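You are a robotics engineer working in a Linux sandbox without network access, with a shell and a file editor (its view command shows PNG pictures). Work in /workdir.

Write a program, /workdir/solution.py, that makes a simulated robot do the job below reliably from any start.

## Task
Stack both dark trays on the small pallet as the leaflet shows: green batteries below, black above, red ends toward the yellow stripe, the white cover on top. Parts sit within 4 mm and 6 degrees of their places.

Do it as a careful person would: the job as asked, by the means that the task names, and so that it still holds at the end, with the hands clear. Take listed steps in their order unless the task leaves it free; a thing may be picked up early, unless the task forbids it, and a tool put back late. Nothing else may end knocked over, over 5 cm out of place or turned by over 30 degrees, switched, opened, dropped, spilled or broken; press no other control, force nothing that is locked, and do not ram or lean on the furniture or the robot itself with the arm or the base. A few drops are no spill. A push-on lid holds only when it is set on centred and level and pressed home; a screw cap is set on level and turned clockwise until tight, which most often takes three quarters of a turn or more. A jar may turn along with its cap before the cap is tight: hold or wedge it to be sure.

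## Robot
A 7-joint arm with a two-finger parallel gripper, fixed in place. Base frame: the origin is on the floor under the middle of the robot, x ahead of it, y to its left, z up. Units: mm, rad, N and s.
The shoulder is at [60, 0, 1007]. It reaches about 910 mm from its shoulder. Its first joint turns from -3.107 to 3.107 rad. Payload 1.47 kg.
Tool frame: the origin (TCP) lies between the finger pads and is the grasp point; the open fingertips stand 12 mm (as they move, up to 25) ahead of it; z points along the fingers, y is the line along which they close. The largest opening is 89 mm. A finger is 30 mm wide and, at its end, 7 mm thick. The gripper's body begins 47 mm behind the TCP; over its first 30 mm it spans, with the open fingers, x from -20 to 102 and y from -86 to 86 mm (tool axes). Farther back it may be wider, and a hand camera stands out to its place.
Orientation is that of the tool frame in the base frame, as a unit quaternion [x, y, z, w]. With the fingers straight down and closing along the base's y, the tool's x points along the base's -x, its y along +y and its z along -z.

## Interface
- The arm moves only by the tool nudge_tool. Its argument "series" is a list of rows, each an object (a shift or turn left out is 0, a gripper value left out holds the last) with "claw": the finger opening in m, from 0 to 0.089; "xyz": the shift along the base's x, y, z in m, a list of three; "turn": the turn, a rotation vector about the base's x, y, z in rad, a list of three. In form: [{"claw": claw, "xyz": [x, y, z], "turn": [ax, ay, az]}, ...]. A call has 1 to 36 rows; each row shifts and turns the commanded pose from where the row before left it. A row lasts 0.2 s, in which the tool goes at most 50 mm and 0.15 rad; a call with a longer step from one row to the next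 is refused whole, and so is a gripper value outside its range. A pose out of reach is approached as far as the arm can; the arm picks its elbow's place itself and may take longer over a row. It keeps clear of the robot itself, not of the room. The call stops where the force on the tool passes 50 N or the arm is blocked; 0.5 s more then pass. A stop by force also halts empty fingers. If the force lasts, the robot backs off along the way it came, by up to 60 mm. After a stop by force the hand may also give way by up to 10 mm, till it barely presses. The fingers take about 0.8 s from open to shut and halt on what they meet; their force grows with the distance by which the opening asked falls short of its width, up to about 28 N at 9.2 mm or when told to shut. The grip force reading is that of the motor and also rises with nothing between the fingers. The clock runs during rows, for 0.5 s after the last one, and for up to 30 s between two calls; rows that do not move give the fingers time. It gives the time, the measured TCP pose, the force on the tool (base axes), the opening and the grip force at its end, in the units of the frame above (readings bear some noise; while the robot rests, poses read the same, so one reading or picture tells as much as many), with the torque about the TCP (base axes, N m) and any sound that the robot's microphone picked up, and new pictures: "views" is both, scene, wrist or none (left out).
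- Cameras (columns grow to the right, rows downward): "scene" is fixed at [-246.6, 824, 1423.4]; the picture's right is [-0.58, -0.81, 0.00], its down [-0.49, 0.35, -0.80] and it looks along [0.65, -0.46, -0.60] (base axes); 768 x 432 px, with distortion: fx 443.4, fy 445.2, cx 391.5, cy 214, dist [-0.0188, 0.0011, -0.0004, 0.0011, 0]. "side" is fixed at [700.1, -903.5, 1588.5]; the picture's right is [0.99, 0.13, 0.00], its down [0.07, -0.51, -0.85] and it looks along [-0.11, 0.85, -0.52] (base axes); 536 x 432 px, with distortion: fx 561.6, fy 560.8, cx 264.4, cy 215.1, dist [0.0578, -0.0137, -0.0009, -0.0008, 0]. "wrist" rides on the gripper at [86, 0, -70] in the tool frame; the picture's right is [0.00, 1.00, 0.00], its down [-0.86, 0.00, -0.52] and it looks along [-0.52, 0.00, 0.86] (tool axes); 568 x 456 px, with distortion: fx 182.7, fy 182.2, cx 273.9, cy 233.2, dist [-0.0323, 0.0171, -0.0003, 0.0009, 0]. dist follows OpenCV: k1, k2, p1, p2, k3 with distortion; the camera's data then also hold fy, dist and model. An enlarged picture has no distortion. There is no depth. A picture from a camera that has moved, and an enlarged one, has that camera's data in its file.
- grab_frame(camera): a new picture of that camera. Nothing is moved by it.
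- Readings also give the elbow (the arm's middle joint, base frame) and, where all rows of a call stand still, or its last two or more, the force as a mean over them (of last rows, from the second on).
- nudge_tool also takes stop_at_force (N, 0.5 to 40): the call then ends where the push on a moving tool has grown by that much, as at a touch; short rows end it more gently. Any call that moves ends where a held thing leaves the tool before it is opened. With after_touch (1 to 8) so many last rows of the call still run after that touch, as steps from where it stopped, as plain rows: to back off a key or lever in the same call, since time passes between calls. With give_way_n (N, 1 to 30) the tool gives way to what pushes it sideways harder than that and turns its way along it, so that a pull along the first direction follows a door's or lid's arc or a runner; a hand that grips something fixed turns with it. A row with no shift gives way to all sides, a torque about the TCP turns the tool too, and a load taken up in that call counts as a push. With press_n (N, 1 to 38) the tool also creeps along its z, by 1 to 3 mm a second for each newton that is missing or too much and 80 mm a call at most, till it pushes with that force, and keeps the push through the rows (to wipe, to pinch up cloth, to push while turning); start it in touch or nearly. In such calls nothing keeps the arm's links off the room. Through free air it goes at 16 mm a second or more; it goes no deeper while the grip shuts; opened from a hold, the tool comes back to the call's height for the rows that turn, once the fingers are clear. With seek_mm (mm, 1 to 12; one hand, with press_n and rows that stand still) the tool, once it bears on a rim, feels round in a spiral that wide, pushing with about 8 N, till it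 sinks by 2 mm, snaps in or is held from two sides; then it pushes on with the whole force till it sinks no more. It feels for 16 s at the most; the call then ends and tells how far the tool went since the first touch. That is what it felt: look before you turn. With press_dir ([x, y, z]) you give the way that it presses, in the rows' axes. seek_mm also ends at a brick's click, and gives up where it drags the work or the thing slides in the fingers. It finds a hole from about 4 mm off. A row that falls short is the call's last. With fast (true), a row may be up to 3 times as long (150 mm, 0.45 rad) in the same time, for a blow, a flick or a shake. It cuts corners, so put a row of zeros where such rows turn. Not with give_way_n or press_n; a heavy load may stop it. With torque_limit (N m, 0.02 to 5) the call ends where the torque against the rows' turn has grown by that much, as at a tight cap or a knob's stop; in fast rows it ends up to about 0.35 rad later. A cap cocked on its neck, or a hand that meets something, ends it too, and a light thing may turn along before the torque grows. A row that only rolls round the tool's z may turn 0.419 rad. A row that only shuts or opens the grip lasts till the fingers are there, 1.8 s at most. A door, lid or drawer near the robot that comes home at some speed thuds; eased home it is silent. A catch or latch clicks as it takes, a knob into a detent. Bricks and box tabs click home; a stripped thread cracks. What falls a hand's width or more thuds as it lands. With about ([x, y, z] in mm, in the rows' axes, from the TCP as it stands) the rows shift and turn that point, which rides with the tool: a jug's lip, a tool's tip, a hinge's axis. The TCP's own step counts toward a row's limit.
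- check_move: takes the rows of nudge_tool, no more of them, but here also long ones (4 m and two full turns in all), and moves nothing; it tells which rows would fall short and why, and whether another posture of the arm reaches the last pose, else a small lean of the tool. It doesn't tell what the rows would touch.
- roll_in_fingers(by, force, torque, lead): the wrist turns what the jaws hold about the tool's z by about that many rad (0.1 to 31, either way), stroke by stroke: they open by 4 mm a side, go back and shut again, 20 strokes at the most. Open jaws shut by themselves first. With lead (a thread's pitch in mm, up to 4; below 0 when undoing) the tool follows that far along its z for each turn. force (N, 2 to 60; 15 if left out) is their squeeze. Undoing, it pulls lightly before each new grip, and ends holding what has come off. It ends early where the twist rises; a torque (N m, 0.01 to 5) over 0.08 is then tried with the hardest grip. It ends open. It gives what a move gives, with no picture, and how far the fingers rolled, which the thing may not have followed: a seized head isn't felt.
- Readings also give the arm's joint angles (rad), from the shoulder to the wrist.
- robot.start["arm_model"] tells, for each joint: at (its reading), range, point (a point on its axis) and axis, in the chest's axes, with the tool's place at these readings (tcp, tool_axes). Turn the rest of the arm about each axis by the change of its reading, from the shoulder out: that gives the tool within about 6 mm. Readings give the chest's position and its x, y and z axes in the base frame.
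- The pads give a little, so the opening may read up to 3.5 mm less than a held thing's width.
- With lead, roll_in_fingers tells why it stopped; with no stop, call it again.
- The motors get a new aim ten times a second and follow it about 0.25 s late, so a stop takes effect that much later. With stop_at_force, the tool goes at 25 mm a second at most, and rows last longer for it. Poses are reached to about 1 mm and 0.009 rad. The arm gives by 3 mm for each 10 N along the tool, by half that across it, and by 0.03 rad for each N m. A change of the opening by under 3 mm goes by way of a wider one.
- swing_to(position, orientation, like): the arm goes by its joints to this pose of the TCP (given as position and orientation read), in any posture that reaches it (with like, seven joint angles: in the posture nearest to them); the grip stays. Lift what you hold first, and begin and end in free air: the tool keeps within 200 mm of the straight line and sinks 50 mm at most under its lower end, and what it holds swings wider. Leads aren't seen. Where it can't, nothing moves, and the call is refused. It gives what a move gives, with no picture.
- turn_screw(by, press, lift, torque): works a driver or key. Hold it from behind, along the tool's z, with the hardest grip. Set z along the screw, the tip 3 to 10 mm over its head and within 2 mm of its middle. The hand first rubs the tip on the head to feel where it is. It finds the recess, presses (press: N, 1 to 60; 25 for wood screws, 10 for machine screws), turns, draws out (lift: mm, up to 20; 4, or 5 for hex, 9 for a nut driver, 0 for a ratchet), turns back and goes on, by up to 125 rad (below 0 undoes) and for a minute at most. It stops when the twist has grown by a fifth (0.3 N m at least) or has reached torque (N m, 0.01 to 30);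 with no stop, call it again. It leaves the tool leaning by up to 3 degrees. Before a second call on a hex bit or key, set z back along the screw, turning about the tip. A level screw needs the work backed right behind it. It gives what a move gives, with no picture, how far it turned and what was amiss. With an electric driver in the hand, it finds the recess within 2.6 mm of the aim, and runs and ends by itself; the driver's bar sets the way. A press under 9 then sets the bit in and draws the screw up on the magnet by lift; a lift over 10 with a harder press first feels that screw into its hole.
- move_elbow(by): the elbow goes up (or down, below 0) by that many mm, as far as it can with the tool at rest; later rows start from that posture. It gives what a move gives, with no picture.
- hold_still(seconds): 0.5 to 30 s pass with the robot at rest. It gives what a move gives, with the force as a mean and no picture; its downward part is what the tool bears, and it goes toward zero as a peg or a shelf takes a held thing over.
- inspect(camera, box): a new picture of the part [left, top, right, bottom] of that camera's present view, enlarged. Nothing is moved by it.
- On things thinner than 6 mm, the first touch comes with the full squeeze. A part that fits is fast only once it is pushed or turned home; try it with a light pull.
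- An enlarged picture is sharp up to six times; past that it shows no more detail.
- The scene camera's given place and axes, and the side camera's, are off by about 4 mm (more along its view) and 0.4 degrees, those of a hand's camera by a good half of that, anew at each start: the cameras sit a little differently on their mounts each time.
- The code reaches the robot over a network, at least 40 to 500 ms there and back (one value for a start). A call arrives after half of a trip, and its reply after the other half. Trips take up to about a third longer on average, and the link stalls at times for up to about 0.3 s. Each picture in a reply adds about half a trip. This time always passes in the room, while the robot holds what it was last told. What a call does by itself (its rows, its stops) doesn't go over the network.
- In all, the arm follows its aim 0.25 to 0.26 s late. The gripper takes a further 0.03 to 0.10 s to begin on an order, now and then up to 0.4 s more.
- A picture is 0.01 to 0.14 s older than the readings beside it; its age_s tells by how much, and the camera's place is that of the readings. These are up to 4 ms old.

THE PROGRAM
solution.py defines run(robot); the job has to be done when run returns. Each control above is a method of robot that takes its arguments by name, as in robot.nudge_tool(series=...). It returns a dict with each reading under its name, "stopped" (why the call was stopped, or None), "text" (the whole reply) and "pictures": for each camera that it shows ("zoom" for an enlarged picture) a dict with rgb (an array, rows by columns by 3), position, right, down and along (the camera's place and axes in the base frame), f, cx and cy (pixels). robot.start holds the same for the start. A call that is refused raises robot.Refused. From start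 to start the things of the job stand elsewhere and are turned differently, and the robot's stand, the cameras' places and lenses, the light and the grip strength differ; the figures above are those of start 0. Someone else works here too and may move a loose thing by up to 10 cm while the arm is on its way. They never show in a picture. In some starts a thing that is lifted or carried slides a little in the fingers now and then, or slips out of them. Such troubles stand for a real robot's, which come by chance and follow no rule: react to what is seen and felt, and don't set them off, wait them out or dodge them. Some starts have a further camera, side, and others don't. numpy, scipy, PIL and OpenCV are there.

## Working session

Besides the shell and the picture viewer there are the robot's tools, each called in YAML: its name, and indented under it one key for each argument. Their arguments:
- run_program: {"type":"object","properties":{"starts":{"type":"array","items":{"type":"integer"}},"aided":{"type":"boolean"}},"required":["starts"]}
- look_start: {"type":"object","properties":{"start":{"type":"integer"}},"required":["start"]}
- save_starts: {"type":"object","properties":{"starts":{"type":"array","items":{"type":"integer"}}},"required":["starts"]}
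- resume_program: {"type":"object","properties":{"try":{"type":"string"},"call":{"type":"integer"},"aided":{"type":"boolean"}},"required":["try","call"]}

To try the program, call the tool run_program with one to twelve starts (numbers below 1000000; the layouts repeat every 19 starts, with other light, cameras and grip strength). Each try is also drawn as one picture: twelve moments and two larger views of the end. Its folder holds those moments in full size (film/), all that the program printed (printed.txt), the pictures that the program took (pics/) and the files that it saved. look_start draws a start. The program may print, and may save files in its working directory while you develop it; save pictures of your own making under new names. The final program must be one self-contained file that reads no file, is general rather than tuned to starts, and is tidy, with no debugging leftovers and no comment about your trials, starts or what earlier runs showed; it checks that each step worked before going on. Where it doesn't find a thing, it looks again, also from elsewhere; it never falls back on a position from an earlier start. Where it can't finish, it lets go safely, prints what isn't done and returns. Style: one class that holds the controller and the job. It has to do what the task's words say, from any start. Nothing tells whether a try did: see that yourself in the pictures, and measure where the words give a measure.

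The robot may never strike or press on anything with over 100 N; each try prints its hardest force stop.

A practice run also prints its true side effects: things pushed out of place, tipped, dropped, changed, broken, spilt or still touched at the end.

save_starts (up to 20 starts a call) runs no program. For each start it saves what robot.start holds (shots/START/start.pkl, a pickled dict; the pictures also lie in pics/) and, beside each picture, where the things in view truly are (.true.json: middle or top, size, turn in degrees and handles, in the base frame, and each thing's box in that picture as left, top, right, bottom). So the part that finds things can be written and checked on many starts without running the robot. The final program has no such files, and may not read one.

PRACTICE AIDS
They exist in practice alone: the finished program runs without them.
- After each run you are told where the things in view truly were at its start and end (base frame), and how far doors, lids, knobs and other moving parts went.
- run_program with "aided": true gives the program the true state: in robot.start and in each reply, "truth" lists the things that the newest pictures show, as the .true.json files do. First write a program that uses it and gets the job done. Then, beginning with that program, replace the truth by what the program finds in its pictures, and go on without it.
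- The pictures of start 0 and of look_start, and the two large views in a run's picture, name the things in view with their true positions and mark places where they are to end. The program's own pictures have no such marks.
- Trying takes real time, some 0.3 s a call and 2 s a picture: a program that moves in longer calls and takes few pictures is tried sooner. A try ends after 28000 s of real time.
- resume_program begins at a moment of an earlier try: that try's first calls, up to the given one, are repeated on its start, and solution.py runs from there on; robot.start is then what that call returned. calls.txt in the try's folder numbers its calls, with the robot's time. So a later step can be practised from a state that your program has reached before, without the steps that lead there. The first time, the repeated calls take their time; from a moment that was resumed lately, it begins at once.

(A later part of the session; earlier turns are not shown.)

```bash
cd /workdir; cat src/b_vision.py
```

```text
# ---------------------------------------------------------------- pictures

def camera_pose(picture):
    u, _, v = np.linalg.svd(np.c_[picture['right'], picture['down'], picture['along']])
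    return make_pose(u @ v, picture['position'])


def make_view(picture, mount=np.eye(4), hand=None, bench=BENCH):
    """A picture with its camera, put right by mount.

    hand is the (shape, pose) that blocks the view, bench the bench's colour as this camera sees it.
    """
    rgb = np.asarray(picture['rgb'], np.float32)
    return Record(rgb=rgb, smooth=cv2.GaussianBlur(rgb / 100, (0, 0), .8), hand=hand, bench=bench, colours=None,
                  pose=camera_pose(picture) @ mount, size=np.array(rgb.shape[1::-1]),
                  focal=np.array([picture['f'], picture.get('fy', picture['f'])]),
                  centre=np.array([picture['cx'], picture['cy']]), dist=picture.get('dist'))


def project(view, points):
    local = (points - view.pose[:3, 3]) @ view.pose[:3, :3]
    depth = np.maximum(local[..., 2], 1)
    x, y = local[..., 0] / depth, local[..., 1] / depth
    if view.dist is not None:
        k1, k2, p1, p2, k3 = view.dist
        r = x * x + y * y
        capped = np.minimum(r, 5)
        gain = 1 + capped * (k1 + capped * (k2 + capped * k3))
        x, y = (x * gain + 2 * p1 * x * y + p2 * (r + 2 * x * x),
                y * gain + 2 * p2 * x * y + p1 * (r + 2 * y * y))
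    return np.stack([x, y], -1) * view.focal + view.centre


def ramp(values, zero, one):
    return np.clip((values - zero) / (one - zero), 0, 1)


COLOURS = ('red', 'green', 'yellow', 'dark', 'white', 'paper', 'pale', 'bright', 'bench', 'shown')


def colour_maps(view):
    """For each of COLOURS a map of how well each pixel belongs to it, judged against the bench's colour."""
    if view.colours is None:
        shown = np.ones(view.rgb.shape[:2], np.uint8)
        if view.hand:
            shape, pose = view.hand
            for low, high in zip(shape.low, shape.high):
                outline = project(view, apply(pose, list(product(*np.linspace(low, high, 5).T))))
                cv2.fillConvexPoly(shown, cv2.convexHull(outline.clip(-3000, 3000).astype(np.int32)), 0)
        r, g, b = ((cv2.GaussianBlur(view.rgb, (0, 0), .6) + 4) / np.add(view.bench, 4)).transpose(2, 0, 1)
        tint, warmth = (cv2.GaussianBlur(np.log(ratio), (0, 0), .8) for ratio in (g / np.sqrt(r * b), r / b))
        plain = (shown > 0) & (g > .6) & (abs(tint) < .015) & (abs(warmth) < .06)
        exposure = np.median(g[plain]) if plain.sum() > 4000 else 1
        light = (r + g + b) / 3 / exposure
        maps = dict(red=ramp(r / np.maximum(g, b), 1.35, 1.8),
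                    green=ramp(g / np.maximum(r, b), 1.1, 1.25),
                    yellow=ramp(np.minimum(r, 1.2 * g) / b, 1.6, 2.2) * ramp(g / r, 1.3, 1.1),
                    dark=ramp(np.maximum(np.maximum(r, g), b) / exposure, .68, .52) * ramp(tint, .3, .15),
                    white=ramp(abs(tint + .06), .04, .02) * ramp(light, .7, .9) * ramp(warmth, .11, .06),
                    paper=ramp(abs(tint + .04), .028, .018) * ramp(light, .6, .75),
                    pale=ramp(light, .5, .7) * ramp(abs(tint), .3, .15),
                    bright=ramp(light, .7, 1.1) * ramp(abs(tint), .3, .15),
                    bench=ramp(tint, -.024, -.012) * ramp(tint, .08, .05) * ramp(light, .45, .6), shown=shown)
        view.colours = np.pad(np.array([maps[name] * shown for name in COLOURS], np.float32),
                              ((0, 0), (1, 1), (1, 1)))
    return view.colours


def colour_at(view, colour, points):
    pixels = np.clip(project(view, points) + 1.5, 0, view.size + 1).astype(int)
    return colour_maps(view)[colour, pixels[..., 1], pixels[..., 0]]


def bench_colour(views, pallet):
    """The bench's colour in these views, taken round the pallet."""
    points = apply(pallet, [(x, y, 0) for x, y in product(range(-180, 181, 15), range(-60, 136, 15))
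                            if abs(x) > 160 or y > 100])
    samples = []
    for view in views:
        pixels = project(view, points).astype(int)
        pixels = pixels[((pixels >= 0) & (pixels < view.size)).all(1)]
        samples += list(cv2.blur(view.rgb, (5, 5))[pixels[:, 1], pixels[:, 0]] + 4)
    samples = np.array(samples)
    samples = samples[samples.min(1) > .7 * np.percentile(samples.min(1), 75)]
    red, blue = np.median(samples[:, [0, 2]] / samples[:, 1:2], 0)
    return np.median(samples[:, 1]) * np.array([red, 1, blue]) - 4


def bare_places(views, centre, span, room, count):
    """Places within the span of centre where the bench is seen bare for this much room; the handiest first."""
    line = np.arange(-600, 601, 10)
    grid = np.stack(np.meshgrid(line, line, [0]), -1)[:, :, 0] + centre
    bare = np.max([colour_at(view, COLOURS.index('bench'), grid) for view in views], 0) > .5
    clear = 10 * cv2.distanceTransform(cv2.medianBlur(bare.astype(np.uint8), 3), cv2.DIST_L2, 5)
    worth = np.minimum(clear, room + 60) - abs(norm((grid - SHOULDER)[..., :2], axis=-1) - HANDY_RADIUS) / 4
    worth[(clear < room) | (norm(grid - centre, axis=-1) > span)] = -np.inf
    places = []
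    while worth.max() > -np.inf and len(places) < count:
        places.append(grid.reshape(-1, 3)[worth.argmax()])
        worth[norm(grid - places[-1], axis=-1) < room] = -np.inf
    return places


# ---------------------------------------------------------------- finding standing things by their colours

def patch(xs, ys, z, colour, weight, under=None, count=(6, 4)):
    """Points of a pattern; with under, a point counts only where its whole column has the colour."""
    places = list(product(np.linspace(*xs, count[0]), np.linspace(*ys, count[1])))
    return [(x, y, z, x, y, z if under is None else under, COLOURS.index(colour), weight / len(places))
            for x, y in places]


def frame(x, y, z, colour, weight, under=None, count=(8, 5)):
    """The same, round a rectangle."""
    return (patch((-x, x), (-y, y), z, colour, weight / 2, under, (count[0], 2)) +
            patch((-x, x), (-.8 * y, .8 * y), z, colour, weight / 2, under, (2, count[1])))


def make_pattern(points, turns, step, rest=np.eye(4), period=2 * np.pi, spread=1):
    """A pattern whose first patch, spread steps wide, anchors the search; rest is the thing's pose on a level place."""
    rows = np.array(points)
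    colour = rows[:, 6].astype(int)
    anchor = rows[:np.argmax(np.r_[(rows[:, 6:] != rows[0, 6:]).any(1), True])]
    return Record(top=rows[:, :3], bottom=rows[:, 3:6], colour=colour, weight=rows[:, 7], step=step, rest=rest,
                  spread=spread, anchor=anchor[:, :3].mean(0), yaws=np.arange(turns) * period / turns)


def battery_pattern(body, other):
    return make_pattern(patch((-43, -32), (-6, 6), 58, 'red', .3, count=(3, 3)) +
                        patch((-22, 24), (-8, 8), 57, body, .35, count=(6, 3)) +
                        patch((-22, 24), (-8, 8), 57, other, -.35, count=(4, 2)) +
                        patch((-20, 44), (-9, 9), 51, 'bench', -.3, count=(6, 2)) +
                        patch((34, 41), (0, 0), 57, 'bright', .15, count=(3, 1)) +
                        frame(55, 19, 54, 'bench', .2) + frame(45, 9, 3, 'bench', -.3) +
                        patch((-37, -37), (-17, 17), 58, 'red', -.2, count=(1, 2)), 60, 3)


def leaflet_pattern():
    rest = make_pose(turn(-LEAFLET_LEAN * X))
    rows = np.array(patch((-203, 203), (7, 7), 0, 'paper', .5, count=(14, 1)) +
                    patch((-203, 203), (20, 120), 0, 'paper', .5, count=(2, 8)) +
                    patch((-200, 200), (-9, -9), 0, 'bench', .3, count=(14, 1)) +
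                    patch((-200, 200), (-9, -9), 0, 'paper', -.3, count=(14, 1)) +
                    patch((-220, 220), (20, 120), 0, 'paper', -.5, count=(2, 8)))
    rows[:, :3] = rows[:, 3:6] = apply(rest, rows[:, [0, 2, 1]])
    return make_pattern(rows, 90, 10, rest)


PATTERNS = {
    'pallet': make_pattern(patch((-90, 90), (-75, -75), 41, 'yellow', .4, count=(9, 1)) +
                           frame(120, 60, 40, 'green', .3) + patch((-90, 90), (-40, 40), 40, 'green', .3) +
                           frame(140, 90, 40, 'green', -.5, under=20) +
                           patch((-108, 108), (-75, -75), 41, 'yellow', -.1, count=(2, 1)), 90, 5),
    'tray': make_pattern(patch((-80, 80), (-40, 40), 20, 'dark', .3) +
                         frame(104, 59, 33, 'dark', .5, under=10) +
                         patch((-107, 107), (-62, 62), 75, 'dark', .2, under=45, count=(2, 2)) +
                         frame(119, 74, 33, 'dark', -.6, under=8), 24, 11, period=np.pi, spread=4),
    'cover': make_pattern(patch((-80, 80), (-40, 40), 12, 'white', .4) + frame(104, 59, 12, 'white', .6) +
                          frame(117, 72, 12, 'white', -.7), 24, 11, period=np.pi, spread=4),
    'green': battery_pattern('green', 'dark'),
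    'black': battery_pattern('dark', 'green'),
    'leaflet': leaflet_pattern(),
}


def pattern_scores(view, pattern, anchors, yaw):
    axes = turn(yaw * Z)
    places = (anchors - axes @ pattern.anchor)[:, None].astype(np.float32)
    values = colour_at(view, pattern.colour, places + pattern.top @ axes.T)
    column = (pattern.top != pattern.bottom).any(1)
    if column.any():
        below = colour_at(view, pattern.colour[column], places + pattern.bottom[column] @ axes.T)
        values[:, column] = np.minimum(values[:, column], below)
    return values @ pattern.weight


def match_pattern(view, pattern, centre, radius, least=.5, most=6):
    """Poses within the radius of centre, and on its level, where the pattern's colours fit; best first."""
    span = radius + norm(pattern.anchor[:2])
    line = np.arange(-span, span, pattern.step)
    grid = np.stack(np.meshgrid(line, line, [pattern.anchor[2]], indexing='ij'), -1)[:, :, 0] + centre
    anchors = grid[cv2.blur(colour_at(view, pattern.colour[0], grid), (pattern.spread,) * 2) > .6]
    if not len(anchors):
        return []
    scores = np.array([pattern_scores(view, pattern, anchors, yaw) for yaw in pattern.yaws])
    yaws, scores = pattern.yaws[scores.argmax(0)], scores.max(0)
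    nearby = np.array(list(product(range(-2, 3), range(-2, 3), [0]))) * pattern.step / 3
    found = []
    while scores.max() > least - .2 and len(found) < most:
        best = scores.argmax()
        scores[norm(anchors - anchors[best], axis=1) < 6 * pattern.step] = -1
        fine_yaws = yaws[best] + np.arange(-2, 3) * pattern.yaws[1] / 3
        fine = np.array([pattern_scores(view, pattern, anchors[best] + nearby, yaw) for yaw in fine_yaws])
        k, j = np.nonzero(fine > fine.max() - .01)
        yaw = fine_yaws[k].mean()
        place = anchors[best] + nearby[j].mean(0) - turn(yaw * Z) @ pattern.anchor
        if fine.max() > least and norm(place - centre) < radius:
            found.append((fine.max(), level_pose(place, yaw) @ pattern.rest))
    return sorted(found, key=lambda match: -match[0])


# ---------------------------------------------------------------- fitting a shape to its edges

def visible_edges(view, shape, pose, others):
    """The shape's edge points that show in the view, with the change of colour expected across them."""
    eye, axes = view.pose[:3, 3], pose[:3, :3]
    points, first, second = apply(pose, shape.points), shape.first @ axes.T, shape.second @ axes.T
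    rays, pixels = unit(points - eye), project(view, points)
    facing = np.array([dots(first, rays) < 0, dots(second, rays) < 0])
    keep = facing.any(0) & ((pixels > 4) & (pixels < view.size - 5)).all(1)
    points, first, second, rays, bevel = (a[keep] for a in (points, first, second, rays, shape.bevel))
    outline = ~facing.all(0)[keep]
    along = np.cross(first, second)
    across = unit(np.cross(along, rays))
    across *= np.where(dots(across, first + second) < 0, -1, 1)[:, None]
    probes = unit(np.vstack([points, points + .4 * across, points - .4 * across]) - eye)
    depth, colour = cast_all([(shape, pose)] + others + ([view.hand] if view.hand else []), eye, probes)
    depth, colour = depth.reshape(3, -1), colour.reshape(3, -1, 3) / 100
    contrast, distance = colour[1] - colour[2], norm(points - eye, axis=1)
    keep = (depth[0] > distance - .3) & (depth[1] > distance - 2) & (norm(contrast, axis=1) > .1)
    share = np.where(outline, dots(across, first) < dots(across, second), .5)[:, None]
    points = points - bevel[:, None] * (share * first + (1 - share) * second)
    return Record(points=apply(inv(pose), points[keep]), along=along[keep] @ axes, across=across[keep] @ axes,
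                  contrast=unit(contrast[keep]),
                  weight=(np.minimum(norm(contrast, axis=1) / 2, 1) * np.where(outline, 1, .4))[keep])


def edge_profiles(view, edges, pose, reach):
    """How strongly the picture shows each edge at 25 offsets across it, from -reach to reach."""
    points = apply(pose, edges.points)
    pixels = project(view, points)
    slopes = np.stack([project(view, points + .1 * axis) - pixels for axis in np.eye(3)], 2) * 10
    along = unit(np.einsum('nij,nj->ni', slopes, edges.along @ pose[:3, :3].T))
    across = np.c_[-along[:, 1], along[:, 0]]
    direction = np.einsum('ni,nij->nj', across, slopes)
    side = np.sign(dots(direction, edges.across @ pose[:3, :3].T))[:, None]
    scale = norm(direction, axis=1)
    spacing = np.maximum(reach * scale / 12, .25)
    line = pixels[:, None] + (np.arange(-12, 13) * spacing[:, None])[..., None] * (across * side)[:, None]
    half = (across * side * np.maximum(spacing * .7, 1)[:, None])[:, None]
    change = sum(sign * cv2.remap(view.smooth, (line + sign * half + shift * along[:, None]).astype(np.float32),
                                  None, cv2.INTER_LINEAR, borderMode=cv2.BORDER_REPLICATE)
                 for sign in (-1, 1) for shift in (-1, 1)) / 2
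    return Record(points=points, direction=unit(direction * side), spacing=spacing / scale, pixel=1 / scale,
                  strength=np.einsum('nkc,nc->nk', change, edges.contrast))


def edge_offsets(profiles):
    """Where each edge lies in its profile (mm), and how sure that is."""
    strength, each = profiles.strength, np.arange(len(profiles.strength))
    peak = (strength * np.exp(-.5 * (np.arange(-12, 13) / 10) ** 2)).argmax(1).clip(1, 23)
    a, b, c = strength[each, peak - 1], strength[each, peak], strength[each, peak + 1]
    good = (b > .03) & (b >= a - .1 * b) & (b >= c - .1 * b)
    fine = np.clip(.5 * (a - c) / np.minimum(a - 2 * b + c, -1e-6), -1, 1)
    return (peak - 12 + fine) * profiles.spacing, np.where(good, b / (abs(b) + .12), 0)


def motion_slopes(profiles, frame_pose):
    """How far each edge moves for a shift along, or a turn about, the axes of a frame."""
    axes, arms = frame_pose[:3, :3], profiles.points - frame_pose[:3, 3]
    return np.c_[profiles.direction @ axes, np.cross(arms, profiles.direction) @ axes]


def motion(step):
    return make_pose(turn(step[3:]), step[:3])


def fit_pose(views, shape, pose, slack, others=(), pivot=None):
    """Fit a shape to the pictures' edges. Returns its pose and the share of its edges that were found.

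    slack is how far the first guess may be off: three shifts and three turns in the frame pivot.
    """
    pivot = make_pose(place=pose[:3, 3]) if pivot is None else pivot
    slack, guess, total = np.maximum(slack, 1e-6), pose, np.zeros(6)
    random = np.random.default_rng(0)
    lever = norm(apply(pose, shape.corners) - pivot[:3, 3], axis=1).max()
    widest = max(slack[:3].max(), .7 * lever * slack[3:].max())
    support = 0.0
    searches = [share for share in (1, .45, .2) if share * widest > 1.2]
    for stage, size in enumerate(searches + [2.0, 1.5, 1.2, 1.0]):
        if stage <= len(searches):
            sets = [(view, visible_edges(view, shape, pose, list(others))) for view in views]
            sets = [(view, edges) for view, edges in sets if len(edges.points) > 8]
            if not sets:
                return guess, 0.0
            weight = np.concatenate([edges.weight for _, edges in sets])
        reach = 1.6 * size * widest if stage < len(searches) else size
        each = [vars(edge_profiles(view, edges, pose, reach)) for view, edges in sets]
        profiles = Record(**{key: np.concatenate([one[key] for one in each]) for key in each[0]})
        slopes = motion_slopes(profiles, pivot)
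        if stage < len(searches):
            some = random.permutation(len(weight))[:500]
            steps = np.vstack([np.zeros(6), random.uniform(-1, 1, (3000, 6)) * slack * size])
            cells = np.rint(steps @ (slopes / profiles.spacing[:, None])[some].T).clip(-13, 13).astype(int) + 13
            votes = profiles.strength[some].clip(0)
            votes = np.pad(votes / (votes + .15) * weight[some, None], ((0, 0), (1, 1)))
            step = steps[votes[np.arange(len(some)), cells].sum(1).argmax()]
        else:
            offsets, sure = edge_offsets(profiles)
            tolerance = np.maximum(size / 2.5, .6 * profiles.pixel)
            step = np.zeros(6)
            for _ in range(3):
                trust = weight * sure / (1 + ((offsets - slopes @ step) / tolerance) ** 2) ** 2
                step = np.linalg.solve(slopes.T @ (slopes * trust[:, None]) + np.diag(slack ** -2),
                                       slopes.T @ (trust * offsets) - total * slack ** -2)
            support = weight @ ((sure > .3) & (abs(offsets - slopes @ step) < 1.5 * tolerance)) / weight.sum()
        total = total + step
        pose = pivot @ motion(total) @ inv(pivot) @ guess
    return pose, support


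def fit_mount(views, shape, pose):
    """Fit a shape at rest together with the error in the hand camera's mounting, which it puts right."""
    mount = np.eye(4)
    stiffness = np.diag(np.r_[1e-3, 1e-3, 1e-3, 1e9, 1e9, 1, .02, .02, .02, 2e3, 2e3, 2e3])
    for reach in (7, 6, 5, 4, 3, 2, 1.5, 1.2, 1.2, 1.2):
        pivot, normal, pull = make_pose(place=pose[:3, 3]), stiffness.copy(), np.zeros(12)
        for view in views:
            edges = visible_edges(view, shape, pose, [])
            if len(edges.points) > 8:
                profiles = edge_profiles(view, edges, pose, reach)
                offsets, sure = edge_offsets(profiles)
                slopes = np.c_[motion_slopes(profiles, pivot), -motion_slopes(profiles, view.pose)]
                trust = edges.weight * sure / (1 + (2.5 * offsets / reach) ** 2) ** 2
                normal += slopes.T @ (slopes * trust[:, None])
                pull += slopes.T @ (trust * offsets)
        step = np.linalg.solve(normal, pull)
        pose, mount = pivot @ motion(step[:6]) @ inv(pivot) @ pose, mount @ motion(step[6:])
        for view in views:
            view.pose = view.pose @ motion(step[6:])
    return pose, mount


# ---------------------------------------------------------------- finding a thing however it lies

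SEARCH_DISTANCE = 280.0
LOOKS = {RED: ('red', 4), METAL: ('pale', 4), BARCODE: ('pale', 2), GREEN: ('green', 1), LABEL: ('green', 1),
         WHITE: ('white', 1)}       # how a part shows, and how telling that is; all others are dark
MARKS = {'tray': [('dark', (0, 0, 20))], 'cover': [('white', (0, 0, 12))],
         'green': [('red', (-37.5, 0, 56)), ('green', (0, 0, 29))],
         'black': [('red', (-37.5, 0, 56)), ('dark', (0, 0, 29))]}
SKETCHES = dict(SHAPES, tray=make_shape([((-110, 110), (-65, 65), (7, 36), DARK, 0)] + [
    ((s * 88, s * 110), (t * 45, t * 65), (36, 80), DARK, 0) for s, t in product((-1, 1), repeat=2)]))


def make_evidence(view, bodies, cell):
    """For each colour, how much each cell of an enlarged view speaks for something besides the known bodies.

    A cell is that many mm wide at the distance of a search.
    """
    count = (view.size * SEARCH_DISTANCE / view.focal / cell).astype(int)
    pixels = (np.dstack(np.meshgrid(*map(np.arange, count))) + .5) * view.size / count - .5
    rays = unit(np.dstack([(pixels - view.centre) / view.focal, np.ones(count[::-1])]) @ view.pose[:3, :3].T)
    depth, drawn = cast_all(bodies, view.pose[:3, 3], rays.reshape(-1, 3))
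    drawn = cv2.resize(drawn.reshape(rays.shape).astype(np.float32), view.size.tolist(),
                       interpolation=cv2.INTER_NEAREST)
    expected = colour_maps(Record(rgb=drawn, hand=None, bench=BENCH, colours=None))
    seen = colour_maps(view)
    maps = seen * (1.6 - .85 * maximum_filter(expected, (1, 11, 11))) - .6 * seen[COLOURS.index('shown')]
    cells = [cv2.resize(one[1:-1, 1:-1], count.tolist(), interpolation=cv2.INTER_AREA).ravel() for one in maps]
    return Record(view=view, maps=maps, cells=np.array(cells), cell=cell, depth=depth,
                  rays=rays.reshape(-1, 3).astype(np.float32))


def explained(evidence, kind, axes, places):
    """How much of the evidence the thing would explain at each of many poses, as a share of its own size."""
    shape, total = SKETCHES[kind], 0
    names, stress = zip(*(LOOKS.get(tuple(colour), ('dark', 1)) for colour in shape.colour))
    radius, axes = norm(np.ptp(shape.corners, axis=0)) / 2, axes.astype(np.float32)
    for one in evidence:
        offsets = one.view.pose[:3, 3] - places
        centres = (axes @ shape.corners.mean(0) - offsets).astype(np.float32)
        guess, cell = np.nonzero(centres @ one.rays.T > np.sqrt(abs(dots(centres, centres) - radius ** 2))[:, None])
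        origins = np.einsum('ni,nij->jn', offsets, axes).astype(np.float32)[:, guess]
        rays = np.einsum('ni,nij->jn', one.rays[cell], axes[guess])
        hit = entries(shape.corners[:1], shape.corners[-1:], origins, rays)[1][0] < one.depth[cell] + 4
        enter = entries(shape.low, shape.high, origins.compress(hit, 1), rays.compress(hit, 1))[1]
        gains = (one.cells[[COLOURS.index(name) for name in names]] * np.c_[list(stress)])[enter.argmin(0), cell[hit]]
        gains *= enter.min(0) < one.depth[cell[hit]] + 4
        total += np.bincount(guess[hit], gains, len(places)) * one.cell ** 2
    return total / len(evidence) / (np.pi * radius ** 2)


def first_guesses(evidence, kind, centre, count):
    """Poses round centre that put one of the thing's marks where its colour is seen; half of them lie flat."""
    random, axes, places = np.random.default_rng(0), np.empty((0, 3, 3)), np.empty((0, 3))
    spots = centre + random.uniform((-220, -220, 0), (220, 220, 260), (400000, 3))
    pixels = [np.clip(project(one.view, spots) + 1.5, 0, one.view.size + 1).astype(int).T for one in evidence]
    for colour, mark in MARKS[kind]:
        votes = sum(one.maps[COLOURS.index(colour), y, x].clip(0) for one, (x, y) in zip(evidence, pixels))
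        if votes.max() > 1.3:
            odds = votes.astype(float) ** 5
            least_up = .5 if kind in ('tray', 'cover') else -1
            angles = random.uniform((0, least_up, 0), (2 * np.pi, 1, 2 * np.pi), (count, 3))
            angles[:, 1] = np.arccos(angles[:, 1])
            angles[::2, :2] = np.round(angles[::2, :2] / (np.pi / 2)) * np.pi / 2
            turned = Rotation.from_euler('zxz', angles).as_matrix()
            axes = np.vstack([axes, turned])
            places = np.vstack([places, random.choice(spots, count, p=odds / odds.sum()) - turned @ mark])
    return axes, places


def ground_under(bodies, centre):
    """A function that gives the height of the bench or the known bodies at places near centre."""
    line, sky = np.arange(-300, 300, 3), centre + 20000 * Z
    rays = unit(np.stack(np.meshgrid(line, line, [0], indexing='ij'), -1).reshape(-1, 3) + centre - sky)
    heights = np.maximum(sky[2] + cast_all(bodies, sky, rays)[0] * rays[:, 2], centre[2]).reshape(len(line), -1)
    heights = cv2.erode(heights, np.ones((3, 3)))
    return lambda x, y: heights[tuple(((a - b + 301.5) / 3).clip(0, 199).astype(int) for a, b in zip((x, y), centre))]


def likely_poses(views, bodies, kind, centre, count=6):
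    """Scored poses round centre, which lies on the bench, that best explain the colours; bred from many guesses."""
    corners, random = SHAPES[kind].corners, np.random.default_rng(0)
    size, core = norm(np.ptp(corners, axis=0)), corners.mean(0)
    coarse, fine = ([make_evidence(view, bodies, size / cells) for view in views] for cells in (11, 20))
    axes, places = first_guesses(fine, kind, centre, 4000)
    ground, probes = ground_under(bodies, centre), np.array(list(product(*np.linspace(corners[0], corners[-1], 3).T)))
    for spread in (.24, .18, .13, .1, .075, .055, .04, .03, 0) if len(axes) else ():
        outlines = axes @ probes.T + places[..., None]
        sunk = np.maximum(ground(outlines[:, 0], outlines[:, 1]) - outlines[:, 2] - 4, 0).mean(1)
        scores = explained(coarse if spread > .09 else fine, kind, axes, places)
        rank, leaders = scores + .06 * abs(axes[:, 2]).max(1) - sunk / 25, []
        while len(leaders) < count + 200 * spread and rank.max() > -np.inf:
            leaders.append(rank.argmax())
            rank[norm(outlines - outlines[leaders[-1]], axis=1).mean(1) < size / 6] = -np.inf
        if not spread:
            return [(scores[k], make_pose(axes[k], places[k])) for k in leaders]
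        parents = np.tile(leaders, 30)
        noise = random.normal(0, spread, (len(parents), 6)) * (np.arange(len(parents)) >= len(leaders))[:, None]
        middles = outlines.mean(2)[parents] + noise[:, :3] * size / 4
        axes = turn(noise[:, 3:]) @ axes[parents]
        places = middles - axes @ core
    return []
```

```bash
cd /workdir; cat src/c_paths.py src/d_grasps.py
```

```text
# ---------------------------------------------------------------- the arm's reach and its paths

SHOULDER = np.array([60.0, 0.0, 1007.0])
CAMERA = np.array([86.0, 0.0, -70.0])       # the wrist camera in the tool frame
HANDY_RADIUS = 540.0                        # here the hand can come down at any lean
WIDE_OPEN = 89.0


def azimuth(place):
    return heading(place - SHOULDER)


def spare_reach(pose):
    """How much farther the arm could stretch with the tool at this pose."""
    fingers = pose[:3, 2]
    arm = pose[:3, 3] - 247 * fingers - SHOULDER
    along = arm @ fingers
    return 649 - np.hypot(along, norm(arm - along * fingers) - 76)


def wrist_is_bent(pose):
    """Whether the fingers point well below or beside the forearm's line; in line with it the wrist would flip."""
    fingers = pose[:3, 2]
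    arm = pose[:3, 3] - 247 * fingers - SHOULDER
    arm -= 76 * unit(arm - (arm @ fingers) * fingers)
    length, ahead = np.clip(norm(arm), 60, 648), toward(heading(arm))
    pitch = np.arcsin(unit(arm)[2]) - np.arccos((length ** 2 + 351 ** 2 - 298 ** 2) / (2 * 351 * length)) - 12.7 * DEG
    return fingers @ (np.sin(pitch) * ahead - np.cos(pitch) * Z) + abs(fingers @ np.cross(Z, ahead)) / 2 > .15


def within_reach(pose, spare=12.0):
    """The pose, leaned outward about the TCP as far as it takes to reach it."""
    axis, leaned = np.cross(toward(azimuth(pose[:3, 3])), Z), pose
    for _ in range(20):
        missing = spare - spare_reach(leaned)
        if missing < .05:
            break
        leaned = make_pose(turn(missing / 260 * axis) @ leaned[:3, :3], pose[:3, 3])
    return leaned


def straight(start, end, step, angle=.1):
    shift, swing = end[:3, 3] - start[:3, 3], turn_between(start, end)
    count = int(max(norm(shift) / step, norm(swing) / angle)) + 1
    return [make_pose(turn(share * swing) @ start[:3, :3], start[:3, 3] + share * shift)
            for share in np.arange(1, count + 1) / count]


def to_polar(pose, twist_near=0.0):
    """A tool pose as radius, azimuth, height, the hand's twist from facing outward, and its two tilts."""
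    place = pose[:3, 3]
    yaw = np.arctan2(pose[1, 0] + pose[0, 1], pose[0, 0] - pose[1, 1])
    tilt = Rotation.from_matrix(fingers_down(yaw).T @ pose[:3, :3]).as_rotvec()
    twist = twist_near + wrap(yaw - azimuth(place) - twist_near)
    return np.r_[norm((place - SHOULDER)[:2]), azimuth(place), place[2], twist, tilt[:2]]


def from_polar(radius, angle, height, twist, tilt_x=0.0, tilt_y=0.0):
    return make_pose(fingers_down(angle + twist) @ turn([tilt_x, tilt_y, 0]),
                     np.r_[(SHOULDER + radius * toward(angle))[:2], height])


def curved(knots, step, angle=.1):
    """Tool poses along a line through polar knots; such a line never winds the wrist up."""
    poses = []
    for a, b in zip(knots, knots[1:]):
        change = b - a
        length = norm([change[0], change[1] * max(a[0], b[0]), change[2]])
        count = int(np.ceil(max(length / step, norm([change[1] + change[3], *change[4:]]) / angle) - .01))
        poses += [within_reach(from_polar(*(a + change * (k + 1) / count))) for k in range(count)]
    return poses


def map_cells(points):
    return tuple((points[:, :2] / 5 + 250).clip(0, 499).astype(int).T)


def height_map(things, bench):
    """For each cell the top of what stands within 20 mm of it; the stack and the leaflet get a wider berth."""
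    heights = np.full((500, 500), bench)
    for thing in things:
        points = apply(thing.pose, SHAPES[thing.kind].points)
        np.maximum.at(heights, map_cells(points), points[:, 2] + 9 * (thing.fixed or points[:, 2].min() > bench + 30))
    return cv2.dilate(heights, cv2.getStructuringElement(cv2.MORPH_ELLIPSE, (9, 9)))


def arch(knots, points, heights, floor):
    """Raise polar knots till the points (tool frame) pass over the heights and the floor, with ramps between."""
    knots = knots.copy()
    for knot in knots:
        for _ in range(4):
            places = apply(within_reach(from_polar(*knot)), points)
            lack = (np.maximum(heights[map_cells(places)], floor) - places[:, 2]).max() + 16
            if lack < 1:
                break
            knot[2] += lack
    run = np.r_[0, np.hypot(np.diff(knots[:, 0]), np.diff(knots[:, 1]) * knots[1:, 0]).cumsum()]
    knots[:, 2] = (knots[:, 2] - 1.5 * abs(run[:, None] - run)).max(1)
    return knots


def looking_at(target, axes, distance, slant=12 * DEG):
    """The tool pose whose camera has the target in the open part of its view; it leans out if it must."""
    for lean in np.arange(0, 60, 2) * DEG:
        leaned = turn(lean * np.cross(toward(azimuth(target)), Z)) @ axes
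        pose = make_pose(leaned, target - leaned @ (CAMERA + distance * np.array([-np.sin(slant), 0, np.cos(slant)])))
        if spare_reach(pose) > 15:
            break
    return pose


# ---------------------------------------------------------------- grasps and places

STEEPEST = np.cos(56 * DEG)     # the fingers never lean more than this from straight down
ENTRY = {'tray': 8, 'cover': 8, 'green': 14, 'black': 14}     # how deep each kind sinks into its place


def grasps_on(top, closing, width, room, depth, slides, leans, cost=0.0, give=1.0, up=Z):
    """Grasps from above on a rib of this width, as tool poses in the thing's frame.

    The fingers open by room more than the width and reach depth below top. They may slide along the rib,
    lean along it (degrees; above 0 the camera rises) and stand up to give degrees askew.
    """
    grasps = []
    for side, slide, lean in product((1, -1), slides, np.multiply(leans, DEG)):
        along = np.cross(side * closing, -up)
        axes = np.c_[along, side * closing, -up] @ turn(lean * Y)
        tip = top + slide * along - (depth - 14 * abs(np.sin(lean))) * up
        grasps.append(Record(pose=make_pose(axes, tip - fingertip(width) * axes[:, 2]), width=width, up=up,
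                             opening=min(width + room, WIDE_OPEN), give=give * DEG,
                             cost=cost + abs(slide - 12 * np.sin(lean)) / 20 + abs(lean) * 3))
    return grasps


def tray_grasps():
    leans = range(0, 36, 5)
    grasps = grasps_on(25.2 * Z, X, 83.6, 6, 10, (-30, -15, 0), leans)
    for side in (-1, 1):
        grasps += grasps_on(25.2 * Z + side * 25 * X, X, 33.6, 6, 10, (-30, -15, 0), leans, cost=1.5)
        grasps += grasps_on(39 * Z + side * 63 * Y, Y, 4, 11, 13, (-30, -15, 0, 15), leans, cost=4)
    return grasps


def battery_grasps():
    """Grasps on a battery with any face up. Those that lean far turn it over; shallow pinches pull it from a jam."""
    half, grasps = np.array([48, 12.5, 29]), []
    for face, closing, deep, shallow in ((Z, Y, 32, 16), (X, Y, 48, 25), (Y, Z, 21, 14)):
        slides = np.array([-.8, -.5, -.25, 0, .25, .5, .8]) * (half @ (1 - face - closing))
        for up in (face, -face):
            rib = 29 * Z + half * up, closing, 2 * half @ closing
            for depth, room, cost in ((deep, 14, 0), (deep, 7, 1), (shallow, 14, 3), (shallow, 7, 4)):
                grasps += grasps_on(*rib, room, depth, slides, (-45, -15, -8, 0, 8, 16, 24, 38, 45, 52), cost, 10, up)
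            grasps += grasps_on(*rib, 4, 9, slides, (-8, 0, 8), 9, 10, up)
    return grasps


GRASPS = {'tray': tray_grasps(), 'green': battery_grasps(), 'black': battery_grasps(),
          'cover': grasps_on(37.5 * Z, Y, 16.4, 16, 21, (-15, 0, 15), (0, 10, 20, 30))}


def strain(tool):
    """Grows as the hand twists toward the end of its last joint's travel or points back at the robot."""
    twist = abs(to_polar(tool)[3]) / DEG
    return twist / 400 + max(twist - 130, 0) / 20 + 3 * max(-tool[:3, 2] @ toward(azimuth(tool[:3, 3])), 0)


def can_hold(tool):
    """Whether the arm can hold the tool at this pose, with the fingers steep enough to work from above."""
    return -tool[2, 2] > STEEPEST and spare_reach(tool) > 10 and wrist_is_bent(tool)


def can_carry(start, end):
    return all(wrist_is_bent(shifted(tool, 50 * Z)) for tool in curved([to_polar(start), to_polar(end)], 200, .5))


def way_out(tool):
    """The steepest direction in which the open fingers can slide off what stands between them."""
    return unit(Z - tool[2, 1] * tool[:3, 1])


def resting_poses(kind, place, up):
    """Poses, turned all round, of a thing that rests at a place with this face up and can be righted from there."""
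    axes = turn(np.cross(up, Z) * np.pi / 2)
    corners = SHAPES[kind].corners @ axes.T
    rest = make_pose(axes, -np.r_[corners.mean(0)[:2], corners[:, 2].min()])
    righting = make_pose(turn(up[0] * np.pi / 4 * Y) @ fingers_down(0), 29 * Z + 20 * up)
    poses = [level_pose(place, yaw * DEG) @ rest for yaw in range(0, 360, 30)]
    return [pose for pose in poses if not up[0] or can_hold(pose @ righting)]


def both_ways(pose):
    return [pose, pose @ level_pose((0, 0, 0), np.pi)]


def middle(thing):
    return apply(thing.pose, SHAPES[thing.kind].corners.mean(0))


def outline(thing, margin):
    corners = SHAPES[thing.kind].corners
    return apply(thing.pose, corners + margin * np.sign(corners - corners.mean(0)))


def extent(thing, direction):
    """How far it is from a thing's middle to its surface in this direction."""
    return 200 - cast(SHAPES[thing.kind], thing.pose, middle(thing) + 200 * direction, -direction[None])[0][0]


def touching(point, axes):
    """The tool pose with these axes whose shut fingertips rest on the point."""
    points = hand_shape(0).points @ axes.T
    return make_pose(axes, point - points[points[:, 2] < points[:, 2].min() + 1].mean(0))


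def apart(thing, other):
    return norm(middle(thing) - middle(other))


def same_place(thing, other):
    """Whether two things of one build would overlap."""
    shape, local = SHAPES[thing.kind], apply(inv(thing.pose), middle(other))
    return ((shape.corners == SHAPES[other.kind].corners).all() and
            ((local > shape.corners[0] - 5) & (local < shape.corners[-1] + 5)).all())


def is_at(thing, goals, limit):
    """Whether a thing sits at one of the goals, with its middle at most limit aside and no corner perched."""
    goal = min(goals, key=lambda goal: norm(turn_between(goal, thing.pose)))
    off = outline(thing, 0) - apply(goal, SHAPES[thing.kind].corners)
    return max(norm(off.mean(0)[:2]), abs(off[:, 2]).max()) < limit and norm(turn_between(goal, thing.pose)) < 4 * DEG
```

```bash
cd /workdir; sed -n 1,330p src/e_job.py
```

```text
# ---------------------------------------------------------------- the controller and the job

COUNTS = {'tray': 2, 'cover': 1, 'green': 4, 'black': 4}
SUPPORT = {'tray': .38, 'cover': .45, 'green': .5, 'black': .5}     # the share of a thing's edges that must show


def slack(shift, lift, tilt, spin):
    """How far a thing at rest may be from its supposed pose (mm and degrees)."""
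    return np.array([shift, shift, lift, tilt * DEG, tilt * DEG, spin * DEG])


def without(things, others):
    return [thing for thing in things if not any(thing is other for other in others)]


class TrayStacker:
    """Drives the arm, keeps track of the things on the bench, and builds the stack.

    A step that does not work raises RuntimeError; place() then looks again and tries anew.
    """

    def __init__(self, robot):
        self.robot = robot
        self.note(robot.start)
        self.lens = make_view(robot.start['pictures']['wrist'])
        self.camera = inv(self.tool) @ self.lens.pose
        self.mount = np.eye(4)
        self.bench_colour, self.bench_height = BENCH, 740.0
        self.things, self.pallet, self.held = [], None, None
        self.tried_grasps = []
        self.undone = ['the lower tray', 'the green batteries', 'the upper tray', 'the black batteries', 'the cover']

    # ------------------------------------------------------------ moving

    def note(self, reply):
        self.reply = reply
        self.tool = make_pose(Rotation.from_quat(reply['orientation']).as_matrix(), reply['position'])

    def grips(self, grasp):
        return max(grasp.width - 4.5, grasp.width / 2) < self.reply['width'] < grasp.width + 3

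    def follow(self, poses, **options):
        """Take the tool through the poses. With stop_at_force, tell whether it ended at a touch."""
        poses = [self.tool] + poses
        rows = [{'xyz': ((b[:3, 3] - a[:3, 3]) / 1000).tolist(), 'turn': turn_between(a, b).tolist()}
                for a, b in zip(poses, poses[1:])]
        for first in range(0, len(rows), 36):
            self.note(self.robot.nudge_tool(series=rows[first:first + 36], **options))
            if self.held and not self.grips(self.held.grasp):
                raise RuntimeError('it slipped out of the fingers')
            if self.reply['stopped']:
                if 'stop_at_force' in options:
                    return True
                raise RuntimeError(self.reply['stopped'])
        if norm(self.tool[:3, 3] - poses[-1][:3, 3]) > 15 or norm(turn_between(self.tool, poses[-1])) > 4 * DEG:
            raise RuntimeError('the arm fell short')
        return False

    def move(self, goal, step, **options):
        poses = [within_reach(pose, 6) for pose in straight(self.tool, goal, step, .06)]
        return self.follow(poses + poses[-1:], **options)

    def creep(self, goal, step=5.0):
        """Move gently and tell whether something stopped the tool; one touch alone may be a jolt of the arm."""
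        return self.move(goal, step, stop_at_force=6) and self.move(goal, 2, stop_at_force=6)

    def settle(self, goal):
        """Bring the tool to a near goal as exactly as the arm allows; tells whether something is in the way."""
        for _ in range(4):
            if self.creep(goal):
                return True
            if norm(self.tool[:3, 3] - goal[:3, 3]) < .8 and norm(turn_between(self.tool, goal)) < .5 * DEG:
                break
        return False

    def set_opening(self, opening):
        self.note(self.robot.nudge_tool(series=[{'claw': opening / 1000}]))

    def travel(self, goal):
        """Go to the goal, or as near above it as clears all known things and any battery standing anywhere."""
        start = to_polar(self.tool, -self.reply['joint angles'][6])
        change = to_polar(goal, start[3] / 15) - start
        step = 22 if self.held else 32
        length = np.hypot(change[0], change[1] * max(start[0], start[0] + change[0]))
        shares = np.linspace(0, 1, int(max(length / step, norm([change[1] + change[3], *change[4:]]) / .09)) + 2)
        knots = start + np.outer(shares, change)
        heights = height_map(without(self.things, [self.held]), self.bench_height)
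        hand = hand_shape(round(self.reply['width'])).points
        if self.held:
            knots = self.carrying_way(knots, hand, heights)
        else:
            knots = arch(knots, hand, heights, self.bench_height + 66)
        rise, poses = curved([start, knots[0]], step), curved(knots, 1.3 * step)
        poses = rise + rise[-1:] + poses + [within_reach(from_polar(*knots[-1]))] * 2
        self.follow(poses)

    def carrying_way(self, knots, hand, heights):
        """Bend and raise a line of knots: beside things rather than over them, and away from the bench's edge."""
        load, ways = apply(self.held.grip, SHAPES[self.held.kind].points), []
        for bulge in (0, 40, -40, 80, -80):
            way = knots.copy()
            way[:, 0] += bulge * np.sin(np.linspace(0, np.pi, len(way)))
            way[1:-1, 2] = min(way[[0, -1], 2])
            way = arch(way, np.vstack([hand, load]), heights, self.bench_height + 58)
            tools = [from_polar(*knot) for knot in way]
            beneath = np.mean([heights[map_cells(apply(tool, load))].max() for tool in tools])
            depth = apply(inv(self.pallet.pose), [tool[:3, 3] for tool in tools])[:, 1]
            astray = abs(bulge) / 10 + np.maximum(way[:, 0] - 700, 0).mean() + min(depth[[0, -1]]) - depth.min()
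            ways.append((way[:, 2].mean() + beneath + astray, way))
        return min(ways, key=lambda way: way[0])[1]

    def take_posture(self, angle):
        """Swing to a raised pose with the elbow upright and the wrist unwound."""
        pose = from_polar(450, angle, self.bench_height + 340, 0)
        self.note(self.robot.swing_to(position=pose[:3, 3].tolist(), like=[float(angle), 0, 0, 1.9, 0, 1.25, 0],
                                      orientation=Rotation.from_matrix(pose[:3, :3]).as_quat().tolist()))

    def straighten(self):
        """Lift the hand clear of everything and take that posture anew."""
        angle = azimuth(self.tool[:3, 3])
        with suppress(RuntimeError):        # a wound-up arm may not get all the way
            self.move(shifted(self.tool, max(self.bench_height + 290 - self.tool[2, 3], 0) * Z), 25)
            self.travel(from_polar(450, angle, self.bench_height + 340, *to_polar(self.tool)[3:]))
        if self.tool[2, 3] < self.bench_height + 230:
            raise RuntimeError('the hand does not come up')
        self.take_posture(angle)

    def keep_posture(self):
        """The elbow and the wrist drift round as the arm works."""
        joints = self.reply['joint angles']
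        if abs(joints[2]) > 1 or abs(joints[4]) > 1.6 or joints[5] < 0:
            self.straighten()

    # ------------------------------------------------------------ seeing

    def wrist_view(self, picture):
        return make_view(picture, self.mount, (hand_shape(round(self.reply['width']), 3), self.tool), self.bench_colour)

    def look(self):
        return self.wrist_view(self.robot.grab_frame(camera='wrist')['pictures']['wrist'])

    def look_at(self, points):
        """An enlarged view that takes the points in."""
        self.lens.pose = self.tool @ self.camera @ self.mount
        pixels = project(self.lens, points)
        low = pixels.min(0).clip(0, self.lens.size - 60)
        high = pixels.max(0).clip(low + 60, self.lens.size)
        reply = self.robot.inspect(camera='wrist', box=np.r_[low, high].astype(int).tolist())
        return self.wrist_view(reply['pictures']['zoom'])

    def views_round(self, points, distance):
        """Enlarged views of the points from five sides."""
        centre, views = points.mean(0), []
        for twist, lean, aside in ((90, 0, 50), (0, 0, 120), (0, 30, 0), (0, 0, -120), (-90, 0, -50)):
            axes = fingers_down(azimuth(centre) + twist * DEG) @ turn(lean * DEG * Y)
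            self.travel(looking_at(centre - aside * axes[:, 1], axes, distance))
            views.append(self.look_at(points))
        return views

    def overview(self, twist=-90):
        """Wide views along the whole bench, each with the place beneath it."""
        views = []
        for angle in np.array([36, 14, -8, -30]) * DEG * np.sign(twist):
            self.travel(from_polar(HANDY_RADIUS, azimuth(middle(self.pallet)) + angle, self.bench_height + 340, twist * DEG))
            views.append(self.look())
        return views

    def viewpoint(self, thing, tool, aside=0.0):
        """A pose to view a thing from above, with the hand twisted as at the given tool pose."""
        axes = fingers_down(to_polar(tool)[[1, 3]].sum())
        distance = 200 if thing.kind in ('green', 'black') else 250
        return looking_at(middle(thing) + aside * axes[:, 1], axes, distance, 16 * DEG)

    def bodies(self, thing=None):
        """The shapes and poses of the known things, or of this thing's neighbours."""
        return [(SHAPES[other.kind], other.pose) for other in self.things
                if not thing or other is not thing and other.kind != 'leaflet' and apart(other, thing) < 260]

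    def measure(self, thing, views, leeway, pivot=None):
        """Fit a thing's pose to the views; returns the share of its edges that were found."""
        pivot = make_pose(place=middle(thing)) if pivot is None else pivot
        thing.pose, support = fit_pose(views, SHAPES[thing.kind], thing.pose, leeway, self.bodies(thing), pivot)
        return support

    def measure_from(self, guesses, thing, views, pivot=None):
        """The same from several guesses (pose, leeway, doubt), keeping the best."""
        fits = []
        for thing.pose, leeway, doubt in guesses:
            fits.append((self.measure(thing, views, leeway, pivot) - doubt, thing.pose))
        support, thing.pose = max(fits, key=lambda fit: fit[0])
        return support

    # ------------------------------------------------------------ knowing where things are

    def pallet_views(self):
        """Views that may show the pallet: the fixed cameras' first, then the hand's from all round."""
        yield from (make_view(picture) for name, picture in self.robot.start['pictures'].items() if name != 'wrist')
        self.take_posture(azimuth(self.tool[:3, 3]))
        for angle in (0, 35, 70, -35, -70):
            self.travel(from_polar(480, angle * DEG, self.bench_height + 340, 0, 0, 15 * DEG))
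            yield self.look()

    def find_pallet(self):
        for view in self.pallet_views():
            for _, pose in match_pattern(view, PATTERNS['pallet'], np.r_[SHOULDER[:2], self.bench_height], 850, .75, 1):
                pallet = Record(kind='pallet', pose=pose, fixed=True)
                self.take_posture(azimuth(pose[:3, 3]))
                self.travel(looking_at(middle(pallet), fingers_down(azimuth(pose[:3, 3])), 290))
                if self.measure(pallet, [self.look_at(outline(pallet, 50))], slack(30, 10, 0, 4)) > .6:
                    self.pallet = pallet
                    self.things.append(pallet)
                    return
        raise RuntimeError('the pallet is nowhere to be seen')

    def find_leaflet(self):
        """The leaflet stands tall behind the pallet, so the paths must know of it."""
        behind, radius = apply(self.pallet.pose, 180 * Y), to_polar(self.pallet.pose)[0] - 40
        for turned in (0, 12, -12):
            self.travel(from_polar(radius, azimuth(behind) + turned * DEG, self.bench_height + 340, 0, 0, 35 * DEG))
            for _, pose in match_pattern(self.look(), PATTERNS['leaflet'], behind, 240, 1.0, 3):
                self.things = [thing for thing in self.things if thing.kind != 'leaflet']
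                self.things.append(Record(kind='leaflet', pose=pose, fixed=True))
                return

    def calibrate(self):
        """View the pallet from several sides to learn its pose, the bench's level and how the camera sits."""
        views = self.views_round(outline(self.pallet, 35), 245)
        self.pallet.pose, self.mount = fit_mount(views, SHAPES['pallet'], self.pallet.pose)
        self.bench_height = self.pallet.pose[2, 3]
        self.bench_colour = bench_colour(views, self.pallet.pose)

    def loose(self, kind=None):
        return [thing for thing in self.things if not thing.fixed and kind in (None, thing.kind)]

    def missing(self):
        return [kind for kind, count in COUNTS.items() if sum(thing.kind == kind for thing in self.things) < count]

    def forget(self, thing):
        self.things = without(self.things, [thing])

    def stands(self, thing):
        """Whether a thing stands upright on the bench."""
        return thing.pose[2, 2] > np.cos(3 * DEG) and abs(thing.pose[2, 3] - self.bench_height) < 3.5

    def hidden(self, view, place):
        """Whether the pallet, the stack or a fallen thing is between the camera and a place."""
        eye = view.pose[:3, 3]
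        bodies = [(SHAPES[thing.kind], thing.pose) for thing in self.things if thing.fixed or not self.stands(thing)]
        return cast_all(bodies, eye, unit(place - eye)[None])[0] < norm(place - eye)

    def detect(self, view, centre, radius):
        """Sightings of the things that stand on the bench round centre."""
        sightings = []
        for kind in COUNTS:
            for score, pose in match_pattern(view, PATTERNS[kind], np.r_[centre[:2], self.bench_height], radius, .7):
                thing = Record(kind=kind, pose=pose, fixed=False)
                if not self.hidden(view, middle(thing)):
                    thing.pose, support = fit_pose([view], SHAPES[kind], pose, slack(8, .5, 0, 5))
                    thing.quality = score + support
                    if support > .35 and thing.quality > 1.22:
                        sightings.append(thing)
        return sightings

    def learn(self, sightings):
        """Each sighting is a known thing in its old place, a missing one, or one that has been moved."""
        unseen = [thing for thing in self.loose() if self.stands(thing)]
        seen = [thing for thing in self.things if thing.fixed or not self.stands(thing)]
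        known = [any(same_place(thing, sighting) for thing in unseen) for sighting in sightings]
        for _, sighting in sorted(zip(known, sightings), key=lambda pair: (-pair[0], -pair[1].quality)):
            if any(same_place(thing, sighting) for thing in seen):
                continue
            nearest = min((thing for thing in unseen if thing.kind == sighting.kind),
                          key=lambda thing: apart(thing, sighting), default=None)
            if sighting.kind in self.missing() and not (nearest and same_place(nearest, sighting)):
                self.things.append(sighting)
            elif nearest and apart(nearest, sighting) < 140:
                nearest.pose = sighting.pose
                unseen = without(unseen, [nearest])
            seen.append(sighting)

    def survey(self, twist):
        self.learn([sighting for view in self.overview(twist) for sighting in self.detect(view, view.pose[:3, 3], 450)])

    def locate(self, views, centre):
        """The missing thing that best explains what is new in the views, if there is one."""
        found = []
        for kind in self.missing():
            for score, pose in likely_poses(views, self.bodies(), kind, centre):
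                thing = Record(kind=kind, pose=pose, fixed=False)
                if score > .08:
                    for size in (7, 4, 2):
                        support = self.measure(thing, views, slack(size, size, 2 * size, 1.5 * size))
                    if support > SUPPORT[kind] and not any(same_place(other, thing) for other in self.things):
                        found.append((score + support, thing))
        return max(found, key=lambda pair: pair[0])[1] if found else None

    def search(self, place):
        """Look at a place from all sides: measure what is there anew, and find missing things however they lie."""
        centre = np.r_[place[:2], self.bench_height]
        near = [thing for thing in self.things if thing.kind != 'leaflet' and norm((middle(thing) - place)[:2]) < 160]
        top = max([60] + [outline(thing, 0)[:, 2].max() - centre[2] + 30 for thing in near])
        self.keep_posture()
        views = self.views_round(np.array([centre + 160 * toward(angle * DEG) + height * Z for angle, height
                                           in product(range(0, 360, 45), (0, top))]), SEARCH_DISTANCE)
        for thing in near:
            guesses = [(thing.pose, slack(4, .5, 0, 3), 0), (thing.pose, slack(5, 4, 8, 4), .06)]
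            if not thing.fixed and self.measure_from(guesses, thing, views) < SUPPORT[thing.kind]:
                self.forget(thing)
        while self.missing():
            thing = self.locate(views, centre)
            if not thing:
                break
            self.things.append(thing)

    def search_from(self, place, most):
        """Search the bench, patch by patch outward from a place, till nothing is missing."""
        patches = apply(self.pallet.pose, [(x, y, 0) for x, y in product(range(-480, 481, 240), (-200, 0))])
        for patch in sorted(patches, key=lambda patch: norm(patch[:2] - place[:2]))[:most]:
            if self.missing():
                self.search(patch)

    # ------------------------------------------------------------ choosing what to do

    def clearance(self, shape, pose, things, but, limit):
        """The distance, up to the limit, from a shape to the nearest of the things."""
        for thing in things:
            if thing is not but:
                limit = gap(shape, pose, SHAPES[thing.kind], thing.pose, limit)
        return limit
```

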